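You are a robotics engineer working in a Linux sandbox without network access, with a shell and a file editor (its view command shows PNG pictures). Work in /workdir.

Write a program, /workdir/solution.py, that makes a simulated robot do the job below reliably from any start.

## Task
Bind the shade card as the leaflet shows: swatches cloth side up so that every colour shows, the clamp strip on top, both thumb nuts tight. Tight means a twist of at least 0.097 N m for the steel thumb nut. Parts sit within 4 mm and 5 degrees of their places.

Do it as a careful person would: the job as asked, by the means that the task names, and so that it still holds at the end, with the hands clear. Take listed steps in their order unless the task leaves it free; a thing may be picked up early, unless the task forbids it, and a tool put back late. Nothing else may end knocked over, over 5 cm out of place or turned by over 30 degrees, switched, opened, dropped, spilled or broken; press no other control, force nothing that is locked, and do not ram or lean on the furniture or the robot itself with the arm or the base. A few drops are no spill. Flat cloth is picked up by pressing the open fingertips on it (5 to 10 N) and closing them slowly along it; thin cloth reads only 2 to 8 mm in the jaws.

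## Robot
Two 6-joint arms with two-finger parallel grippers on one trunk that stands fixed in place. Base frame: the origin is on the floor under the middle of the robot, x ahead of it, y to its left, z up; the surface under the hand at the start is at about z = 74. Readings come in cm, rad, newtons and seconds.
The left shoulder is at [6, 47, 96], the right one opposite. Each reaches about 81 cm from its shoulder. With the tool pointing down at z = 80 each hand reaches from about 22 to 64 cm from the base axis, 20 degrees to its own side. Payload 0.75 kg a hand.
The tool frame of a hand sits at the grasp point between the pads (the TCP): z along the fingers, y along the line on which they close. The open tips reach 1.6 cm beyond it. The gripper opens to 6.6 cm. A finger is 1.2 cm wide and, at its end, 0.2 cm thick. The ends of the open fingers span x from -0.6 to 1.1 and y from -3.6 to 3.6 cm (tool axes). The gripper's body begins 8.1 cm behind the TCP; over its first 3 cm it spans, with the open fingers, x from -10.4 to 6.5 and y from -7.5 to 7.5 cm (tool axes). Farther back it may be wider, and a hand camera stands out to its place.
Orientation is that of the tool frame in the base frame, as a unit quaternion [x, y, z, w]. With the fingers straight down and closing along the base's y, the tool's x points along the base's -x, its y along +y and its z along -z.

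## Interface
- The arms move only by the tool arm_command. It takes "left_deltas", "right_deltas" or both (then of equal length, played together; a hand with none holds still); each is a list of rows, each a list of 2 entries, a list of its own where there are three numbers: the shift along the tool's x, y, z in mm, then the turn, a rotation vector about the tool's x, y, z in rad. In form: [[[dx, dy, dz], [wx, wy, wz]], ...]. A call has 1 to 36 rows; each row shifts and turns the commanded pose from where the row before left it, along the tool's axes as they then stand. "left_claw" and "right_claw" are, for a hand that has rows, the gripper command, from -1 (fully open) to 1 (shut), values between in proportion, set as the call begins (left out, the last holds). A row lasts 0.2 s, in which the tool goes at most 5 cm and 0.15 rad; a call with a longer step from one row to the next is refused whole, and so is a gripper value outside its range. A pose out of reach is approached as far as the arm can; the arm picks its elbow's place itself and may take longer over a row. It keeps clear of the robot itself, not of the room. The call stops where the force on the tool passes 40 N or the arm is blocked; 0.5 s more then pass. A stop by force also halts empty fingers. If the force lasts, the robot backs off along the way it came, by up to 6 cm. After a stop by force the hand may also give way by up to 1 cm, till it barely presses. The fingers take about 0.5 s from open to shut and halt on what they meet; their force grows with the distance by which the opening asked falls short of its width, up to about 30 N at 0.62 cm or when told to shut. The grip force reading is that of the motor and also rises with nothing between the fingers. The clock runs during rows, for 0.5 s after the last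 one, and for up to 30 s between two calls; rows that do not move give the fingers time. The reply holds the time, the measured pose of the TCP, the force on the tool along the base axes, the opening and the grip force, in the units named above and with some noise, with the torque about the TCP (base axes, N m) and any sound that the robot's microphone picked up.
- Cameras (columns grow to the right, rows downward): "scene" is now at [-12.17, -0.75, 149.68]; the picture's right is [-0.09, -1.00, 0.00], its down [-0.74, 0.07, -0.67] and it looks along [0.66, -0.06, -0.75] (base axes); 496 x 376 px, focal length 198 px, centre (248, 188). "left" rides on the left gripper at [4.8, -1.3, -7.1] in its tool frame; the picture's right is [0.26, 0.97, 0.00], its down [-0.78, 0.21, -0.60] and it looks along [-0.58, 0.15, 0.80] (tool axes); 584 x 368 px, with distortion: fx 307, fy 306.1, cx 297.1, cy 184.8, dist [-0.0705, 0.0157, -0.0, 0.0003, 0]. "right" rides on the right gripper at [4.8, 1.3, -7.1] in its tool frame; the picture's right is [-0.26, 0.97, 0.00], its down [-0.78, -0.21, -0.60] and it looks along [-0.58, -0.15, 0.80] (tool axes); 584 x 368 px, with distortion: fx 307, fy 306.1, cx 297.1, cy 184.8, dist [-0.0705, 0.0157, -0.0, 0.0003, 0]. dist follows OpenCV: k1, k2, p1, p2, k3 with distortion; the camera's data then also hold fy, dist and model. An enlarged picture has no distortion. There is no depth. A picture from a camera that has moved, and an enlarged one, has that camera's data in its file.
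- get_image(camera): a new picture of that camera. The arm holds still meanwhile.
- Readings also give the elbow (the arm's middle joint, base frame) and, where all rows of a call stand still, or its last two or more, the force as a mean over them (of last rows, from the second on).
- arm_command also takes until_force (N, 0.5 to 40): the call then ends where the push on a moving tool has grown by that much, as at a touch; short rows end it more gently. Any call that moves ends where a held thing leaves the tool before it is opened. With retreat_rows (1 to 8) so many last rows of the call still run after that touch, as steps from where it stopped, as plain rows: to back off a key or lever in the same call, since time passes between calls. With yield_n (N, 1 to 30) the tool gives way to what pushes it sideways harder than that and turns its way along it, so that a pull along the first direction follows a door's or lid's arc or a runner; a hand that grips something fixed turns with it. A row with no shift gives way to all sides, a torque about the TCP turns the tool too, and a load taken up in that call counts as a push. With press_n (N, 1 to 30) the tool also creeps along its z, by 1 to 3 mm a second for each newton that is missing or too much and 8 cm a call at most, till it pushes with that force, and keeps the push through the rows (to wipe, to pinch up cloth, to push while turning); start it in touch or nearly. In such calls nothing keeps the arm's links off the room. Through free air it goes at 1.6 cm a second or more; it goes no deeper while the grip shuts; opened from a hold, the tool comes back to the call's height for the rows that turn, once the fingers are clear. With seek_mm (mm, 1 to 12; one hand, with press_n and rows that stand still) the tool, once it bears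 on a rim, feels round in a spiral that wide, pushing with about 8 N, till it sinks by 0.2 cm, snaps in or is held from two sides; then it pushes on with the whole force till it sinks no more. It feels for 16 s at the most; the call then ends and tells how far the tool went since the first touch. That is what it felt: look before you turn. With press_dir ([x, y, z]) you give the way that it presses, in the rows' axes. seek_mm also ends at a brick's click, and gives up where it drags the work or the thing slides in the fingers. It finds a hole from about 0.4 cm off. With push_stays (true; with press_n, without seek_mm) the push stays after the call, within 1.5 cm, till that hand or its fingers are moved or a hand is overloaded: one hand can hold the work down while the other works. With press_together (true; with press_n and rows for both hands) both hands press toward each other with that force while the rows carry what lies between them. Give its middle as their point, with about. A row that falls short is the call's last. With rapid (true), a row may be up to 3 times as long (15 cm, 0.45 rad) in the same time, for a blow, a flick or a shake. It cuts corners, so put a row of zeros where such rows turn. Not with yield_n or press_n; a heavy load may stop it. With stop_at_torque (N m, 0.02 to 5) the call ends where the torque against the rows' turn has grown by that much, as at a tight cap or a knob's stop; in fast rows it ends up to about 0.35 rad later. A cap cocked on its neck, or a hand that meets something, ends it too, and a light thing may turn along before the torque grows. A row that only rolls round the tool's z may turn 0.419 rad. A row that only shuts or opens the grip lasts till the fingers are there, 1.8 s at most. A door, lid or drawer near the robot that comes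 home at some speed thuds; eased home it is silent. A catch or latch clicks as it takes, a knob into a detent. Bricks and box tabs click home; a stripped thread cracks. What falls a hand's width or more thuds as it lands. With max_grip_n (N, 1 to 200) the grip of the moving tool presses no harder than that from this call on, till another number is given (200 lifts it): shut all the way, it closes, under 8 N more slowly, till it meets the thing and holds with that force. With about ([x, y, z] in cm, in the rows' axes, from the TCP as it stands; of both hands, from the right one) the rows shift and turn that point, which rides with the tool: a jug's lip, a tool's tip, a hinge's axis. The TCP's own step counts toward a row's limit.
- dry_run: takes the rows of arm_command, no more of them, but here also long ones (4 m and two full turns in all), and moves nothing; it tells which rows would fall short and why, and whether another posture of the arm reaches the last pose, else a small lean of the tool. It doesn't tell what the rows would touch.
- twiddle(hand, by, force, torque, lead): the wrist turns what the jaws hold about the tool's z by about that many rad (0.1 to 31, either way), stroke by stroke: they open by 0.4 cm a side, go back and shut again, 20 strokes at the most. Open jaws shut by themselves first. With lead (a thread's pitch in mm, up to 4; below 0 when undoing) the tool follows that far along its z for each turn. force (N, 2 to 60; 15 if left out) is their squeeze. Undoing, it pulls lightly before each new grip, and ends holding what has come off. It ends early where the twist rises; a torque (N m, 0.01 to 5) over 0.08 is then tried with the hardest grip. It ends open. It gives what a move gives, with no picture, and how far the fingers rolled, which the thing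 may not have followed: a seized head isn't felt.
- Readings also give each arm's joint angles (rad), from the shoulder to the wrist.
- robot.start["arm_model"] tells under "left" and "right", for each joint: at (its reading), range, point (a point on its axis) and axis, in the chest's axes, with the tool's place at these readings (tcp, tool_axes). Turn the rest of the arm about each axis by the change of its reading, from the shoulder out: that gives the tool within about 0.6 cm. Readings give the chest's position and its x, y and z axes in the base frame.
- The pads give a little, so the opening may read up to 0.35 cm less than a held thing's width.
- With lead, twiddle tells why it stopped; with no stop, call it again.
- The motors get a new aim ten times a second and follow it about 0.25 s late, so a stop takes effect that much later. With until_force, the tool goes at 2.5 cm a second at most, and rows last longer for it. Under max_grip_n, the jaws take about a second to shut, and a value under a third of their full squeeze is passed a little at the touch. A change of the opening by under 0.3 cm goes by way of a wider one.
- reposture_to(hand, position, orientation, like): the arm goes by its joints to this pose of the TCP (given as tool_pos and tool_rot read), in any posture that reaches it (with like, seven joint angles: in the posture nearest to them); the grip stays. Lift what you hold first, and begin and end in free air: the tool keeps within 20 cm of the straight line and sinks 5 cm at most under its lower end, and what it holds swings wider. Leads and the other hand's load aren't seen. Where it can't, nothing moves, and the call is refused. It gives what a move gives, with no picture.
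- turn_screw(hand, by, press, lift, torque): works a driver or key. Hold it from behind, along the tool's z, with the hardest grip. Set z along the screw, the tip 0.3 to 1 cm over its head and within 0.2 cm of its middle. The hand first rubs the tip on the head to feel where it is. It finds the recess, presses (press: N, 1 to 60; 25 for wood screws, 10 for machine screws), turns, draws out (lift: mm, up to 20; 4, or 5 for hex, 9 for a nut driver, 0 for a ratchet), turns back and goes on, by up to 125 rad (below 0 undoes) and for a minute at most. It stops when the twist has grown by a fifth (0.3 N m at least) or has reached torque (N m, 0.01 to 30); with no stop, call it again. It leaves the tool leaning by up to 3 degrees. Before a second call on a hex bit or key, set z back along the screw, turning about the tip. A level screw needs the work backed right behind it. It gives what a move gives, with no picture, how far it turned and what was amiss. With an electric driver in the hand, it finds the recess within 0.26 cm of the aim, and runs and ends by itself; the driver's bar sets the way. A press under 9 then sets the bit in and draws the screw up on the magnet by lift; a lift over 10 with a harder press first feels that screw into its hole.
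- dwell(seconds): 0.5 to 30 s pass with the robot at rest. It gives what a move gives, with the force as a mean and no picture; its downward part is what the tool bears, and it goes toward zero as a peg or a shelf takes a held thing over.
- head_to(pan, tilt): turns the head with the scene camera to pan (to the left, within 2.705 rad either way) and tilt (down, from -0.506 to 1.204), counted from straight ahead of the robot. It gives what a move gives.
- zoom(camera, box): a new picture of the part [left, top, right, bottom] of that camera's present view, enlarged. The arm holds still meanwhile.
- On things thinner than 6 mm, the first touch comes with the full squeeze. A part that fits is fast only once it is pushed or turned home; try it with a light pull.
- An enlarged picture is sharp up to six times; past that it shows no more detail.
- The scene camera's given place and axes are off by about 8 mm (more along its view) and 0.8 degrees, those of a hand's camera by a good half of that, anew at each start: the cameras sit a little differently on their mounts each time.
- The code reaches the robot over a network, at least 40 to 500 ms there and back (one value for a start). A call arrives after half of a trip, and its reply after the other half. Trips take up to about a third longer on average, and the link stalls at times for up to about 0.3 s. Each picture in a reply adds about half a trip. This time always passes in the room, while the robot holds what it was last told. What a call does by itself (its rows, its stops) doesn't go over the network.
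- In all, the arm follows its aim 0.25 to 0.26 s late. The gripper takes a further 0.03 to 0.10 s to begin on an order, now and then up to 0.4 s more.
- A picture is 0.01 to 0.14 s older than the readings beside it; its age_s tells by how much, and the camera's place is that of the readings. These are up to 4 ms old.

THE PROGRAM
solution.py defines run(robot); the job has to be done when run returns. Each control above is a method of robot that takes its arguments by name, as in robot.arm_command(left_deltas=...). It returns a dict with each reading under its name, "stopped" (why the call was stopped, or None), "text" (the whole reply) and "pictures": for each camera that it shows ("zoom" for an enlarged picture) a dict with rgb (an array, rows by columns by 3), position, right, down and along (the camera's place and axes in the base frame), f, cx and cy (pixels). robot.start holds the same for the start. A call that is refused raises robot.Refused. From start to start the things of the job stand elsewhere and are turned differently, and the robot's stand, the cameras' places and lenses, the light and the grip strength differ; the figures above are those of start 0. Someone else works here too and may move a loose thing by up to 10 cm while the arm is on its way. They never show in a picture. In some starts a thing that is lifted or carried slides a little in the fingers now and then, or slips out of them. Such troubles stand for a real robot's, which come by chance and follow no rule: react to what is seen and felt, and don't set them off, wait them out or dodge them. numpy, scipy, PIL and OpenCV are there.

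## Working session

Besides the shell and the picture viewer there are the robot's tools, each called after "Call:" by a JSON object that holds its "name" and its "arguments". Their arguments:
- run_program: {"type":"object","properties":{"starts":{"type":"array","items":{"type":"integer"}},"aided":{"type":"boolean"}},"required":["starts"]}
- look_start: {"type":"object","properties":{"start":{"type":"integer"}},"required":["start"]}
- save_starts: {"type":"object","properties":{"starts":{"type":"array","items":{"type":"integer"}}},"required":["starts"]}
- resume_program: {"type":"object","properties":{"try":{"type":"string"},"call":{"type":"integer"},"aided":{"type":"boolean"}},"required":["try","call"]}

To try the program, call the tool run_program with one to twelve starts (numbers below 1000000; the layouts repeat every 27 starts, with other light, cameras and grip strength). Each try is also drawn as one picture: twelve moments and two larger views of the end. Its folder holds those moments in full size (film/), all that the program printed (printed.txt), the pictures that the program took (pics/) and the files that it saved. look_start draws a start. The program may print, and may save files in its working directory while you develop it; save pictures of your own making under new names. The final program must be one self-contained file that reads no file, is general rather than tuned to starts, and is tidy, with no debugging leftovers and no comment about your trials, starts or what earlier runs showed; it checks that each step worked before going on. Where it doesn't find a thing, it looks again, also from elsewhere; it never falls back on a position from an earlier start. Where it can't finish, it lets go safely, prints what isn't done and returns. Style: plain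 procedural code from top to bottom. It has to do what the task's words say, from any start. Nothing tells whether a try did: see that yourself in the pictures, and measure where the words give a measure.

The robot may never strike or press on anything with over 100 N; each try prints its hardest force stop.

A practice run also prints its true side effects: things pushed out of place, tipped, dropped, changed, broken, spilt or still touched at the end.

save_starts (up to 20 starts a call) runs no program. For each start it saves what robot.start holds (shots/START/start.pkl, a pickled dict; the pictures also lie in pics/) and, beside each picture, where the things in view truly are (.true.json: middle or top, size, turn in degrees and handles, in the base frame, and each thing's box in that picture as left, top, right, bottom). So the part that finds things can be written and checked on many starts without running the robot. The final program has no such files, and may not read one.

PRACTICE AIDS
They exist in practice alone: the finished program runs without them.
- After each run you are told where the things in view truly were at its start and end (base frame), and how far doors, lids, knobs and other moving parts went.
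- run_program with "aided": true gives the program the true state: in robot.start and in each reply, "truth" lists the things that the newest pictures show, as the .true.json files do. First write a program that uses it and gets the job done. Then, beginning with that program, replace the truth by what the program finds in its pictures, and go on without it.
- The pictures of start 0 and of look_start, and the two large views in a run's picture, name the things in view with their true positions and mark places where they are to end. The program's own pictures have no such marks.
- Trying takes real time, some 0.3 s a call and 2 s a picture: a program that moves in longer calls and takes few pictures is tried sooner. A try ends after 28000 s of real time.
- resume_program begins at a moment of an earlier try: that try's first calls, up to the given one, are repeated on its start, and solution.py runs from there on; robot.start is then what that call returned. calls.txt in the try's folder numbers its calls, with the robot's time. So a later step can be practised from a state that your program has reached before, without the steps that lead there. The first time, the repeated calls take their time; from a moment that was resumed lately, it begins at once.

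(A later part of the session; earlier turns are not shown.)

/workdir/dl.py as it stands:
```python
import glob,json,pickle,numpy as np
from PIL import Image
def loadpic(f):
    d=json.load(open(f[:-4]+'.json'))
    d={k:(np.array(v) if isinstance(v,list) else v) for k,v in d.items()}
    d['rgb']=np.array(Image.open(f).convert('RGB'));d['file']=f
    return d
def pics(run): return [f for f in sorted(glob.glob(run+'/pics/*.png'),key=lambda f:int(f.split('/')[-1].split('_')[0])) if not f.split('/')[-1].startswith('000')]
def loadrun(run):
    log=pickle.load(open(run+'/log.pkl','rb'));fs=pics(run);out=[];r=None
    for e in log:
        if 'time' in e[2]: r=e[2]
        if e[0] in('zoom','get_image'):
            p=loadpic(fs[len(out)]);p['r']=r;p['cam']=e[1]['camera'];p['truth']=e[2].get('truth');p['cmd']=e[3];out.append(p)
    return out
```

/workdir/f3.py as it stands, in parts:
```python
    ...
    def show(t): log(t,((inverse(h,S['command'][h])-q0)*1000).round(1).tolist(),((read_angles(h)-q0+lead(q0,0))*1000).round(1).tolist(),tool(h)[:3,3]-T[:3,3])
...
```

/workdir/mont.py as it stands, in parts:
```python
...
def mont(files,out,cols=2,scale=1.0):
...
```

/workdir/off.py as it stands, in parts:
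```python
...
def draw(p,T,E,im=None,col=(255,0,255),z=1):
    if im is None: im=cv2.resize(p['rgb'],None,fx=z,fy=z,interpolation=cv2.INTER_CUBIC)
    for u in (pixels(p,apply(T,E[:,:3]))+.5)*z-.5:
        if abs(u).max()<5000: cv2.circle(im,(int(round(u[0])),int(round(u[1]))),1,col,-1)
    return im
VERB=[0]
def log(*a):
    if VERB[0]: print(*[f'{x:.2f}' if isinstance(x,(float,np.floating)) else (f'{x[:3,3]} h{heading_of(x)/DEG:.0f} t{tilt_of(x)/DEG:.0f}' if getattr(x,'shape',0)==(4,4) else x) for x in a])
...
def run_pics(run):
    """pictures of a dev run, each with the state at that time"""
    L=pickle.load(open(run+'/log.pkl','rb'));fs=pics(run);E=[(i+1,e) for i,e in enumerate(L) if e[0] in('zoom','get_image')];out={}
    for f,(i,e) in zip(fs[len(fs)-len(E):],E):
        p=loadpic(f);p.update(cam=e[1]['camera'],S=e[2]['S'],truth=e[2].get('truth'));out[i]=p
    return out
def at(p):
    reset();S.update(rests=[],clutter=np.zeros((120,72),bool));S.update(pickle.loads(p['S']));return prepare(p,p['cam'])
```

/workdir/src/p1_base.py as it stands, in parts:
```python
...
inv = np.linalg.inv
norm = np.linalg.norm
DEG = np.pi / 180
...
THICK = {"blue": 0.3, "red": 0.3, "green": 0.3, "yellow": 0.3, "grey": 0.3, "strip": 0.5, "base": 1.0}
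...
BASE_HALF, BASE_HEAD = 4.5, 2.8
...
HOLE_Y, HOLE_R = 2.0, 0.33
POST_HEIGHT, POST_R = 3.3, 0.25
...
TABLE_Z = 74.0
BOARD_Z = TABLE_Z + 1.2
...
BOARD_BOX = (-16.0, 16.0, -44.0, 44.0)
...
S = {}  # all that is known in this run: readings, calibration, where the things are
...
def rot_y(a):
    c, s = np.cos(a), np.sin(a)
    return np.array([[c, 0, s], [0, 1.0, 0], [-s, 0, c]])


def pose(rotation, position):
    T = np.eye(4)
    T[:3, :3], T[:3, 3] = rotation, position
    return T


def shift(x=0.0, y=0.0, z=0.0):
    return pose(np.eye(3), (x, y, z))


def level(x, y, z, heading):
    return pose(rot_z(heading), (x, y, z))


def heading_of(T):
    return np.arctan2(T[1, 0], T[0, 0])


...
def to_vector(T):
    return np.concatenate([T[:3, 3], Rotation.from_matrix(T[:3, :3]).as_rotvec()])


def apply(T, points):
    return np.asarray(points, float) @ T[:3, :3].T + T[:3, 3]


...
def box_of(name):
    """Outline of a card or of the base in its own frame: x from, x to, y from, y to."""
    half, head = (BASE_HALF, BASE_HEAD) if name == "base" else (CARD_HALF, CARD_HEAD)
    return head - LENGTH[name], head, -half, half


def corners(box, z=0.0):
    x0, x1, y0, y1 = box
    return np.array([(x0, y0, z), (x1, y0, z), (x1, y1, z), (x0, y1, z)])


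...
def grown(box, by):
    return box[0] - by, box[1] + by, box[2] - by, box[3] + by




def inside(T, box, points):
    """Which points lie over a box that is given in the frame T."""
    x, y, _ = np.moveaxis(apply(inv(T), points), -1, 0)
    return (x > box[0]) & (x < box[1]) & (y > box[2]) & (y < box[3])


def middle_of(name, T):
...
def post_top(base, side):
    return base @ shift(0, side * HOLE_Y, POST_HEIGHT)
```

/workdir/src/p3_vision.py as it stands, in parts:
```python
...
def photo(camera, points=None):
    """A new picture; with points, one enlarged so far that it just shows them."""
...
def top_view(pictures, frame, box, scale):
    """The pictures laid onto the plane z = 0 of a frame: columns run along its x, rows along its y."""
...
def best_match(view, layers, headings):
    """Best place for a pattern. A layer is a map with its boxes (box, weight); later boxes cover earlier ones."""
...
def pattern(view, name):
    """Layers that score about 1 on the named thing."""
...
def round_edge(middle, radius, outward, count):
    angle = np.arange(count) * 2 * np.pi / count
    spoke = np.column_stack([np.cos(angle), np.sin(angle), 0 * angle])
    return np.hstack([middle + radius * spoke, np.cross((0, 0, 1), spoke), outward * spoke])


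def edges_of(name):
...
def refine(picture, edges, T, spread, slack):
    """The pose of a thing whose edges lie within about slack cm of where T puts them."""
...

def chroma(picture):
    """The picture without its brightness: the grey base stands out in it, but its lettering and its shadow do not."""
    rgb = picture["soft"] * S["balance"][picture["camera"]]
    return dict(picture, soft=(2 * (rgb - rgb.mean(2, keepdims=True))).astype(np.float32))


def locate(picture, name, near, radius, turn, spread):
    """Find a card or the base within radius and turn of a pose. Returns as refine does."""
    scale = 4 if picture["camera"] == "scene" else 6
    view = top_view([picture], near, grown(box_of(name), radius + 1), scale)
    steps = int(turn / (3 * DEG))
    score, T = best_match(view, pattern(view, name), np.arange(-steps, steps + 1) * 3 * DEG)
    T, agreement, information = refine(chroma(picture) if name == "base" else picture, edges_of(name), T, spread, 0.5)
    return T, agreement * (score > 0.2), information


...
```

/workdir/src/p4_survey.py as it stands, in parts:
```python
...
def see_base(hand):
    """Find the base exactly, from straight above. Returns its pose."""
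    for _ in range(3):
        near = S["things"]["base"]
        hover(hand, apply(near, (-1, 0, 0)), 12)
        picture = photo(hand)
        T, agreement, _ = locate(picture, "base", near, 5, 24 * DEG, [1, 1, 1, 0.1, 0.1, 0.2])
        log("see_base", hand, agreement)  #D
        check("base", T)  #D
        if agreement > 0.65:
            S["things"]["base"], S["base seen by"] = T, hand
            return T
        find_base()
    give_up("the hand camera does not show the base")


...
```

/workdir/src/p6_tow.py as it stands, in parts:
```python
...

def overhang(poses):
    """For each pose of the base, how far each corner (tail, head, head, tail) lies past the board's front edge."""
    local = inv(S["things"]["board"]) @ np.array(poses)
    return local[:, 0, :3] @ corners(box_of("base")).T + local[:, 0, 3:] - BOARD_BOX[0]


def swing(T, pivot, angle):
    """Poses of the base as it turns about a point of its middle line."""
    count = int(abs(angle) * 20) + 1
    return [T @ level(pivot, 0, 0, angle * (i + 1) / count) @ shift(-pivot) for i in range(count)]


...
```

```bash
cd /workdir && grep -v '\] cal\|\] board' runs/018_start9/log.txt | cut -c1-200 | head -70
```

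```text
[30 75s] blue [ 63.33 -25.58  76.7 ] h0.8 t0.0 err [ 0.32 -0.53  0.    0.    0.   -0.24]
[30 75s] red [61.41 13.88 76.7 ] h0.7 t0.0 err [ 0.2  -0.54  0.    0.    0.   -0.32]
[30 75s] green [57.76 33.79 76.7 ] h0.6 t0.0 err [ 0.15 -0.61  0.    0.    0.   -0.41]
[30 75s] yellow [ 56.04 -15.11  76.7 ] h0.4 t0.0 err [ 0.34 -0.48  0.    0.    0.   -0.63]
[30 75s] grey [53.08 23.8  76.7 ] h0.6 t0.0 err [ 0.17 -0.45  0.    0.    0.   -0.42]
[30 75s] strip [ 59.4  -36.55  76.9 ] h0.7 t0.0 err [ 0.39 -0.36  0.    0.    0.   -0.27]
[30 75s] [-2.58 -0.55  0.44  8.11 -1.18  0.75  0.14 -0.09 -0.  ] [-0.09  0.25 -0.59 -0.85 -0.06  2.22  0.22  0.24  0.  ] [ 0.23 -1.87  0.27]
[33 75s] find_base 0.87 61.36 146.65
[33 75s] base [48.08 -4.61 76.2 ] h-13.0 t0.0 err [ 1.67 -0.13  1.2   0.    0.   -0.  ]
[33 75s] MARK cal
[35 85s] see_base right 0.79
[35 85s] base [47.01 -4.42 76.98] h-12.8 t5.2 err [ 0.58 -0.18  1.98  0.75 -5.13  0.25]
[35 85s] lead 0.00 right [47.05 -2.54 79.48] h27.4 t174.8 34 of 34 [ 28.55 -10.95  75.3 ] h-77.1 t0.0
[40 111s] moved base [ 30.61 -10.45  78.08] cmd- [0.06 0.57 0.84] F [-2.1, -6.2, 0.0] w 0.45 32.30
[45 120s] see_base right 0.91
[45 120s] base [ 28.53 -11.14  75.49] h-94.7 t4.8 err [0.93 0.55 0.49 4.83 0.25 0.3 ]
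[45 120s] lead 0.00 right [ 26.35 -10.77  77.81] h-94.7 t175.2 4 of 4 [ 28.49 -10.68  75.43] h-95.0 t3.4
[48 131s] moved base [ 26.51 -10.92  78.  ] cmd- [0.1  0.66 0.8 ] F [0.9, 1.9, 3.1] w 0.00 32.50
[53 142s] see_base right 0.90
[53 142s] base [ 28.47 -11.17  75.53] h-95.0 t4.9 err [ 0.95  0.59  0.53  4.87  0.27 -0.01]
[53 142s] lead 0.00 right [ 26.29 -10.79  77.85] h-95.0 t175.1 4 of 4 [ 28.49 -10.68  75.46] h-95.2 t3.4
[57 154s] moved base [ 26.38 -10.61  78.21] cmd- [0.27 0.82 0.64] F [-3.5, -10.8, 5.3] w 0.17 33.80
[58 156s] STOP arm_command stopped in row 2 (right hand): the held thing left the tool; the commanded pose is now the measured one
[64 166s] see_base right 0.88
[64 166s] base [ 28.38 -10.85  75.57] h-95.4 t5.2 err [ 0.94  0.51  0.57  5.15  0.17 -0.42]
[64 166s] lead 0.00 right [ 26.19 -10.45  77.88] h-95.4 t174.8 4 of 4 [ 28.49 -10.68  75.49] h-95.2 t3.6
[67 177s] moved base [ 26.28 -10.49  77.81] cmd- [0.18 0.55 1.07] F [0.7, -0.9, -0.1] w 0.00 32.70
[68 179s] STOP arm_command stopped in row 2 (right hand): the held thing left the tool; the commanded pose is now the measured one
[74 190s] see_base right 0.90
[74 190s] base [ 28.25 -10.5   75.49] h-95.9 t4.5 err [0.9  0.53 0.49 4.48 0.2  0.12]
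[74 190s] lead 0.00 right [ 26.09 -10.08  77.83] h-95.9 t175.5 4 of 4 [ 28.49 -10.68  75.44] h-95.1 t3.1
[78 202s] STOP arm_command stopped in row 5 (right hand): the held thing left the tool; the commanded pose is now the measured one
[78 202s] moved base [ 26.23 -10.25  77.85] cmd- [-0. -0.  0.] F [0.0, 0.9, 0.2] w 0.00 25.50
[85 214s] see_base right 0.90
[85 214s] base [ 28.12 -10.32  75.6 ] h-96.4 t5.1 err [ 0.92  0.51  0.6   5.08  0.21 -0.37]
[85 214s] lead 0.00 right [ 29.9  -10.33  78.27] h-96.4 t174.9 4 of 4 [ 28.51 -10.32  75.51] h-95.2 t3.6
[88 225s] moved base [ 29.98 -10.53  78.21] cmd- [0.23 0.69 1.15] F [2.3, 2.0, -2.2] w 0.00 26.10
[93 236s] see_base right 0.91
[93 236s] base [ 27.96 -10.22  75.53] h-96.7 t4.9 err [0.92 0.61 0.53 4.85 0.32 0.24]
[93 236s] lead 0.00 right [ 29.75 -10.25  78.19] h-96.7 t175.1 4 of 4 [ 28.51 -10.32  75.46] h-95.2 t3.4
[97 248s] moved base [ 29.8  -10.15  78.15] cmd- [0.88 0.36 1.03] F [-5.6, -1.8, 0.9] w 0.21 32.60
[102 258s] see_base right 0.91
[102 258s] base [ 27.94 -10.28  75.61] h-96.8 t5.6 err [0.87 0.59 0.61 5.62 0.22 0.21]
[102 258s] lead 0.00 right [ 29.69 -10.29  78.29] h-96.8 t174.4 4 of 4 [ 28.51 -10.32  75.51] h-95.1 t3.9
[105 269s] moved base [ 29.85 -10.45  78.41] cmd- [0.15 0.66 0.96] F [3.3, 5.1, -0.9] w 0.00 25.50
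[110 279s] see_base right 0.90
[110 279s] base [ 27.85 -10.17  75.52] h-97.0 t4.7 err [ 0.88  0.5   0.52  4.63  0.47 -0.06]
[110 279s] lead 0.00 right [ 29.65 -10.21  78.18] h-97.0 t175.3 4 of 4 [ 28.51 -10.32  75.46] h-95.1 t3.3
[114 292s] STOP arm_command stopped in row 5 (right hand): the held thing left the tool; the commanded pose is now the measured one
[114 292s] moved base [ 29.93 -10.39  78.19] cmd- [0. 0. 0.] F [1.3, 2.0, 4.4] w 0.00 25.60
[121 303s] see_base right 0.91
[121 303s] base [ 27.84 -10.06  75.55] h-96.9 t5.0 err [0.96 0.6  0.55 4.96 0.31 0.05]
[121 303s] lead 0.00 right [ 29.63 -10.09  78.22] h-96.9 t175.0 4 of 4 [ 28.51 -10.33  75.48] h-95.0 t3.5
[124 314s] STOP arm_command stopped in row 4 (right hand): the held thing left the tool; the commanded pose is now the measured one
[124 314s] moved base [ 29.78 -10.19  78.34] cmd- [ 0. -0.  0.] F [-1.5, -1.8, -0.5] w 0.00 25.90
[131 327s] see_base right 0.90
[131 327s] base [27.72 -9.91 75.66] h-97.1 t5.7 err [ 0.91  0.57  0.66  5.68  0.11 -0.13]
[131 327s] lead 0.00 right [29.48 -9.93 78.35] h-97.1 t174.3 4 of 4 [ 27.03 -10.18  75.55] h-99.1 t4.0
[134 337s] moved base [ 29.5  -10.08  78.26] cmd- [0.28 0.65 1.18] F [3.5, 5.0, -1.6] w 0.00 26.00
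[139 348s] see_base right 0.92
[139 348s] base [27.5  -9.77 75.64] h-97.7 t5.6 err [0.97 0.62 0.64 5.59 0.26 0.33]
[139 348s] lead 0.00 right [29.25 -9.81 78.33] h-97.7 t174.4 4 of 4 [ 27.02 -10.19  75.54] h-99.0 t3.9
[142 359s] moved base [29.4  -9.98 78.23] cmd- [0.15 0.68 1.19] F [2.3, 1.5, -1.0] w 0.00 26.10
[147 370s] see_base right 0.89
[147 370s] base [27.4  -9.65 75.7 ] h-97.9 t6.1 err [0.85 0.61 0.7  6.07 0.09 0.14]
[147 370s] lead 0.00 right [29.14 -9.69 78.4 ] h-97.9 t173.9 4 of 4 [ 27.02 -10.19  75.58] h-98.9 t4.3
[150 380s] moved base [29.2  -9.89 78.31] cmd- [0.24 0.71 1.2 ] F [1.7, 0.7, -2.0] w 0.00 26.00
[155 391s] see_base right 0.90
[155 391s] base [27.2  -9.6  75.65] h-98.3 t5.5 err [ 0.92  0.52  0.65  5.54  0.11 -0.27]
[155 391s] lead 0.00 right [28.96 -9.66 78.33] h-98.3 t174.5 4 of 4 [ 27.02 -10.2   75.54] h-98.7 t3.9
```

```bash
cd /workdir && cat mont.py && cat > t5.py <<'E'
from off import *
VERB[0]=1
ims=[]
for run,n in (('018_start9',45),('018_start20',64),('018_start0',45),('018_start0',58)):
    P=run_pics('runs/'+run); p=at(P[n])
    near=S['things']['base']
    T,a,_=locate(p,'base',near,5,24*DEG,[1,1,1,.1,.1,.2]); log(run,n,T,a,[ (t['centre'],t['tilt']) for t in P[n]['truth'] if 'base' in t['name']])
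    im=draw(p,T,edges_of('base'),z=1.5)
    for s in (-1,1): im=draw(p,post_top(T,s),round_edge((0,0,0),.25,1,8),im,z=1.5)
    ims.append(im)
cv2.imwrite('m.png',np.vstack([np.hstack(ims[:2]),np.hstack(ims[2:])])[...,::-1])
E
python t5.py
```

```text
import sys
from PIL import Image, ImageDraw
def mont(files,out,cols=2,scale=1.0):
    ims=[Image.open(f).convert('RGB') if isinstance(f,str) else Image.fromarray(f) for f in files]
    ims=[i.resize((int(i.width*scale),int(i.height*scale)),Image.LANCZOS) for i in ims]
    w=max(i.width for i in ims);h=max(i.height for i in ims)
    rows=(len(ims)+cols-1)//cols
    M=Image.new('RGB',(w*cols,h*rows))
    d=ImageDraw.Draw(M)
    for k,i in enumerate(ims):
        M.paste(i,((k%cols)*w,(k//cols)*h))
        if isinstance(files[k],str): d.text(((k%cols)*w+2,(k//cols)*h+2),'/'.join(files[k].split('/')[-3:]).replace('pics/',''),fill=(255,255,0))
    M.save(out)
if __name__=='__main__':
    mont(sys.argv[4:],sys.argv[1],int(sys.argv[2]),float(sys.argv[3]))
018_start9 45 [ 28.53 -11.14  75.48] h-95 t5 0.91 [([28.8, -1.7, 76.1], 0)]
018_start20 64 [30.33 12.75 76.04] h86 t9 0.80 [([29.7, 2.5, 76.1], 0)]
018_start0 45 [63.14  0.38 77.11] h-5 t1 0.79 [([55.1, 2.0, 77.3], 0)]
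018_start0 58 [55.99 -1.45 77.47] h-20 t5 0.79 [([48.3, 2.1, 77.3], 0)]
```

View /workdir/m.png

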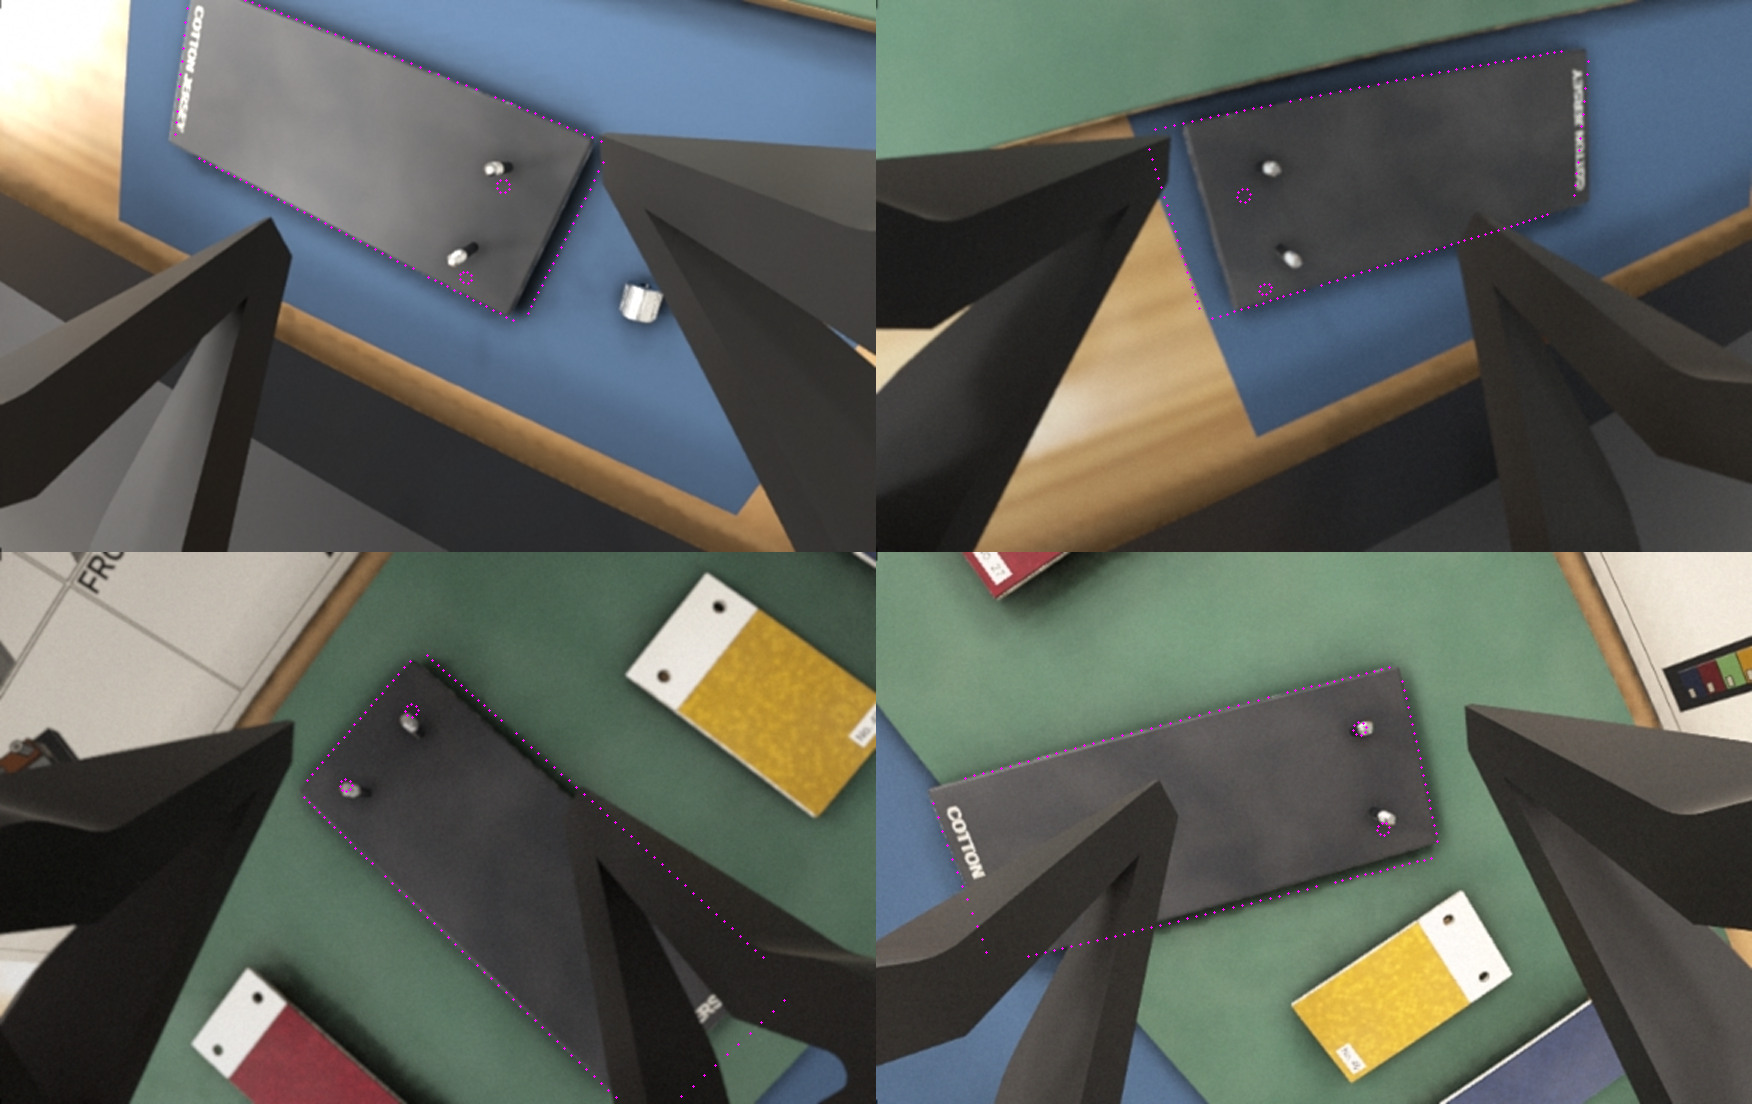

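```bash
cd /workdir && python - <<'E'
import re
p='src/p3_vision.py'; s=open(p).read()
s=s.replace('''def chroma(picture):
    """The picture without its brightness: the grey base stands out in it, but its lettering and its shadow do not."""
    rgb = picture["soft"] * S["balance"][picture["camera"]]
    return dict(picture, soft=(2 * (rgb - rgb.mean(2, keepdims=True))).astype(np.float32))


def locate(picture, name, near, radius, turn, spread):
    """Find a card or the base within radius and turn of a pose. Returns as refine does."""
    scale = 4 if picture["camera"] == "scene" else 6
    view = top_view([picture], near, grown(box_of(name), radius + 1), scale)
    steps = int(turn / (3 * DEG))
    score, T = best_match(view, pattern(view, name), np.arange(-steps, steps + 1) * 3 * DEG)
    T, agreement, information = refine(chroma(picture) if name == "base" else picture, edges_of(name), T, spread, 0.5)
    return T, agreement * (score > 0.2), information
''','''def match_near(picture, name, near, radius, turn):
    scale = 4 if picture["camera"] == "scene" else 6
    view = top_view([picture], near, grown(box_of(name), radius + 1), scale)
    steps = int(turn / (3 * DEG))
    return best_match(view, pattern(view, name), np.arange(-steps, steps + 1) * 3 * DEG)


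def locate(picture, name, near, radius, turn, spread):
    """Find a card within radius and turn of a pose. Returns as refine does."""
    score, T = match_near(picture, name, near, radius, turn)
    T, agreement, information = refine(picture, edges_of(name), T, spread, 0.5)
    return T, agreement * (score > 0.2), information


# ---------------------------------------------------------------- finding the base

def overhang(poses):
    """For each pose of the base, how far each corner (tail, head, head, tail) lies past the board's front edge."""
    local = inv(S["things"]["board"]) @ np.array(poses)
    return local[:, 0, :3] @ corners(box_of("base")).T + local[:, 0, 3:] - BOARD_BOX[0]


def resting_poses(T):
    """How the base can rest about where T is: on the board, on the table, or tipped over the board's front edge."""
    flat = level(*T[:2, 3], BOARD_Z + THICK["base"], heading_of(T))
    over, edge = overhang([flat])[0], S["things"]["board"] @ shift(BOARD_BOX[0])
    tip = pose(rot_y(np.arcsin((BOARD_Z - TABLE_Z) / min(over.min(), -BASE_HALF))), (0, 0, 0))
    return ([flat] * int(over.mean() > -1.5) + [shift(z=TABLE_Z - BOARD_Z) @ flat] * int(over.max() < 1.5)
            + [edge @ tip @ inv(edge) @ flat] * int(over.mean() < 1.5 and over.max() > -1))


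def chroma(picture):
    """The picture without its brightness: the grey base stands out in it, but its lettering and its shadow do not."""
    log = np.log(picture["soft"] * S["balance"][picture["camera"]] + 25)
    return dict(picture, soft=(200 * (log - log.mean(2, keepdims=True))).astype(np.float32))


def base_outline(picture, T):
    """The edges of the base against the ground: the lower ones on those sides whose wall shows."""
    edges = edges_of("base")
    eye = apply(inv(T), picture["pose"][:3, 3])
    edges[((eye - edges[:, :3]) * edges[:, 6:]).sum(1) > 0, 2] = -THICK["base"]
    return edges


def match_threads(picture, T, radius):
    """Shift the bare base to where its two bright threads show. Returns their contrast and the pose."""
    view = top_view([picture], T @ shift(z=POST_HEIGHT - 0.5), grown((0, 0, -HOLE_Y, HOLE_Y), radius + 0.5), 12)
    pale = (0.9 * view["rgb"].min(-1)).clip(0, 255).astype(np.uint8)
    bright = cv2.GaussianBlur(np.log((pale + 10.0) / (cv2.medianBlur(pale, 19) + 10.0)).clip(0, 0.7), (0, 0), 2)
    bright *= cv2.erode(view["seen"].astype(np.uint8), np.ones((5, 5)))
    apart = int(24 * HOLE_Y)
    both = np.sqrt(bright[apart:] * bright[:-apart])
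    at = np.unravel_index(both.argmax(), both.shape)
    return both[at], T @ shift(view["x"][at], view["y"][at] + HOLE_Y)


def locate_base(picture, near, radius, turn):
    """The pose of the base, within radius and turn of a pose, and the share of its outline that agrees."""
    found = []
    for T in resting_poses(match_near(picture, "base", near @ shift(z=-0.4), radius, turn)[1]):
        T = match_near(picture, "base", T, 1.5, 4 * DEG)[1]
        if S["stack"]:
            top = shift(z=stack_height())
            card, agreement, _ = locate(picture, S["stack"][-1], T @ top, 2, 7 * DEG, [1, 1, 0.1, 0.005, 0.005, 0.2])
            plain, T = agreement > 0.5, pose(T[:3, :3], (card @ inv(top))[:3, 3])
        else:
            contrast, T = match_threads(picture, T, 2)
            plain = contrast > 0.12
        outline, agreement, _ = refine(chroma(picture), base_outline(picture, T), T, [1, 1, 0.02, 0.001, 0.001, 0.2], 0.7)
        log("base candidate", T, plain, locals().get("contrast"), agreement, to_vector(inv(T) @ outline))  #D
        found.append((pose(outline[:3, :3], T[:3, 3]), plain * agreement - 0.3 * norm((outline - T)[:2, 3])))
    return max(found, key=lambda fit: fit[1])
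''')
open(p,'w').write(s)
p='src/p6_tow.py'; s=open(p).read()
a=s.index('def overhang'); b=s.index('def swing')
s=s[:a]+s[b:]; open(p,'w').write(s)
p='src/p1_base.py'; s=open(p).read()
s=s.replace('\n\n\n\n\ndef inside','\n\n\ndef inside')
s=s.rstrip('\n')+'''


def stack_height():
    return sum(THICK[name] for name in S["stack"])
'''
open(p,'w').write(s)
p='src/p4_survey.py'; s=open(p).read()
s=s.replace('''        picture = photo(hand)
        T, agreement, _ = locate(picture, "base", near, 5, 24 * DEG, [1, 1, 1, 0.1, 0.1, 0.2])
''','''        T, agreement = locate_base(photo(hand), near, 5, 24 * DEG)
''').replace("if agreement > 0.65:\n            S[\"things\"][\"base\"]","if agreement > 0.45:\n            S[\"things\"][\"base\"]")
open(p,'w').write(s)
E
cat > t5.py <<'E'
from off import *
import re
VERB[0]=1
ims=[]
for run in sys.argv[1:]:
    P=run_pics('runs/'+run)
    ns=[int(l[1:].split()[0]) for l in open('runs/'+run+'/log.txt') if 'see_base' in l][:7]
    for n in ns:
        p=at(P[n]); near=S['things']['base']
        T,a=locate_base(p,near,5,24*DEG); log('>>',run,n,T,a,[ (t['centre'],t['yaw']+90,t['tilt']) for t in P[n]['truth'] if 'base' in t['name']])
        im=draw(p,T,base_outline(p,T))
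        for s in (-1,1): im=draw(p,post_top(T,s),round_edge((0,0,0),.25,1,6),im)
        ims.append(im)
mont(ims[:16],'m.png',4,0.8)
E
python t5.py 018_start0 018_start20 018_start14 018_start9
```

```text
base candidate [63.48  2.48 76.2 ] h0 t0 True 0.63 0.76 [ 0.04 -0.16 -0.01  0.   -0.   -0.02]
>> 018_start0 35 [63.48  2.48 76.2 ] h-1 t0 0.71 [([55.0, 3.0, 77.3], 0.0, 0)]
base candidate [63.42  0.73 76.2 ] h-6 t0 True 0.59 0.96 [ 0.09 -0.04 -0.   -0.   -0.    0.01]
>> 018_start0 45 [63.42  0.73 76.2 ] h-5 t0 0.93 [([55.1, 2.0, 77.3], -4.0, 0)]
base candidate [63.62  0.51 76.2 ] h-5 t0 True 0.47 0.71 [ 0.11  0.04  0.   -0.    0.    0.01]
>> 018_start0 49 [63.62  0.51 76.2 ] h-5 t0 0.67 [([55.1, 2.0, 77.3], -4.0, 0)]
base candidate [56.41 -1.42 76.2 ] h-20 t0 True 0.57 0.99 [ 0.08 -0.05  0.02 -0.    0.    0.  ]
>> 018_start0 58 [56.41 -1.42 76.2 ] h-19 t0 0.96 [([48.3, 2.1, 77.3], -19.0, 0)]
base candidate [46.69  1.13 76.2 ] h-17 t0 True 0.54 0.68 [0.49 0.17 0.   0.   0.   0.01]
base candidate [46.76  1.24 76.98] h-17 t6 True 0.53 0.95 [ 0.07 -0.11  0.01 -0.    0.   -0.  ]
>> 018_start0 67 [46.76  1.24 76.98] h-17 t6 0.91 [([38.5, 4.2, 77.3], -16.0, 5)]
base candidate [ 30.4  -12.76  75.  ] h-93 t0 True 0.53 0.90 [ 0.15 -0.08  0.02 -0.    0.   -0.  ]
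>> 018_start0 78 [ 30.4  -12.76  75.  ] h-93 t0 0.85 [([30.6, -3.9, 76.1], 268.0, 0)]
base candidate [53.57 -3.12 76.2 ] h0 t0 True 0.61 0.83 [ 0.07 -0.01  0.02 -0.    0.    0.01]
>> 018_start20 35 [53.57 -3.12 76.2 ] h1 t0 0.81 [([45.2, -3.4, 77.3], 0.0, 0)]
base candidate [48.18  0.86 76.2 ] h19 t0 True 0.56 0.88 [ 0.09 -0.    0.01  0.    0.    0.02]
>> 018_start20 44 [48.18  0.86 76.2 ] h20 t0 0.85 [([40.3, -2.3, 77.3], 20.0, 0)]
base candidate [31.2  11.19 75.  ] h82 t0 True 0.41 0.62 [ 0.27 -0.11  0.   -0.    0.    0.01]
base candidate [31.37 11.16 75.72] h82 t6 True 0.43 0.86 [ 0.1   0.08  0.   -0.    0.    0.01]
>> 018_start20 54 [31.37 11.16 75.72] h83 t6 0.82 [([30.2, 2.6, 76.8], 82.0, 6)]
base candidate [30.19 11.15 75.  ] h87 t0 True 0.60 0.89 [ 0.05 -0.02  0.02  0.    0.   -0.01]
>> 018_start20 64 [30.19 11.15 75.  ] h86 t0 0.87 [([29.7, 2.5, 76.1], 86.0, 0)]
base candidate [30.28 11.23 75.  ] h86 t0 True 0.61 0.91 [-0.03  0.05  0.02  0.    0.    0.  ]
>> 018_start20 72 [30.28 11.23 75.  ] h86 t0 0.89 [([29.7, 2.5, 76.1], 86.0, 0)]
base candidate [54.12  2.77 76.2 ] h-2 t0 True 0.60 0.99 [ 0.06 -0.13 -0.01  0.   -0.   -0.  ]
>> 018_start14 35 [54.12  2.77 76.2 ] h-2 t0 0.95 [([46.2, 2.7, 77.3], -2.0, 0)]
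base candidate [47.35  0.27 76.2 ] h-21 t0 True 0.61 0.98 [ 0.01 -0.13 -0.   -0.   -0.    0.01]
base candidate [47.73  0.57 77.18] h-18 t6 True 0.54 0.56 [-0.41 -0.44  0.   -0.    0.   -0.03]
>> 018_start14 44 [47.35  0.27 76.2 ] h-20 t0 0.95 [([39.9, 2.9, 77.3], -20.0, 0)]
base candidate [ 29.47 -10.05  75.  ] h-87 t0 True 0.62 0.84 [ 0.22 -0.04 -0.    0.    0.   -0.02]
>> 018_start14 54 [ 29.47 -10.05  75.  ] h-89 t0 0.77 [([29.7, -2.0, 76.1], -88.0, 0)]
base candidate [46.62 -4.2  76.2 ] h-10 t0 True 0.42 0.57 [ 0.39 -0.19  0.    0.   -0.   -0.05]
base candidate [46.94 -4.39 77.01] h-13 t6 True 0.46 0.98 [ 0.04 -0.06  0.02  0.    0.    0.  ]
>> 018_start9 35 [46.94 -4.39 77.01] h-13 t6 0.96 [([38.2, -2.2, 77.3], -13.0, 5)]
base candidate [ 28.64 -10.37  75.  ] h-95 t0 True 0.53 0.99 [ 0.06 -0.05  0.02 -0.    0.    0.01]
>> 018_start9 45 [ 28.64 -10.37  75.  ] h-95 t0 0.97 [([28.8, -1.7, 76.1], 265.0, 0)]
base candidate [ 28.55 -10.29  75.  ] h-95 t0 True 0.53 0.98 [ 0.07 -0.04  0.02 -0.    0.   -0.  ]
>> 018_start9 53 [ 28.55 -10.29  75.  ] h-95 t0 0.95 [([28.7, -1.7, 76.1], 265.0, 0)]
base candidate [28.44 -9.89 75.  ] h-95 t0 True 0.52 0.96 [ 0.13 -0.01  0.02 -0.    0.   -0.01]
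>> 018_start9 64 [28.44 -9.89 75.  ] h-95 t0 0.92 [([28.7, -1.4, 76.1], 265.0, 0)]
base candidate [28.37 -9.66 75.  ] h-95 t0 True 0.51 0.95 [ 0.05 -0.06  0.01 -0.    0.   -0.01]
>> 018_start9 74 [28.37 -9.66 75.  ] h-96 t0 0.93 [([28.7, -1.1, 76.1], 264.0, 0)]
base candidate [28.28 -9.47 75.  ] h-96 t0 True 0.54 0.93 [ 0.03 -0.12  0.02 -0.    0.   -0.01]
>> 018_start9 85 [28.28 -9.47 75.  ] h-96 t0 0.89 [([28.6, -0.9, 76.1], 264.0, 0)]
base candidate [28.09 -9.38 75.  ] h-96 t0 True 0.49 0.97 [ 0.04 -0.08  0.01 -0.    0.   -0.  ]
>> 018_start9 93 [28.09 -9.38 75.  ] h-97 t0 0.95 [([28.5, -0.8, 76.1], 263.0, 0)]
```

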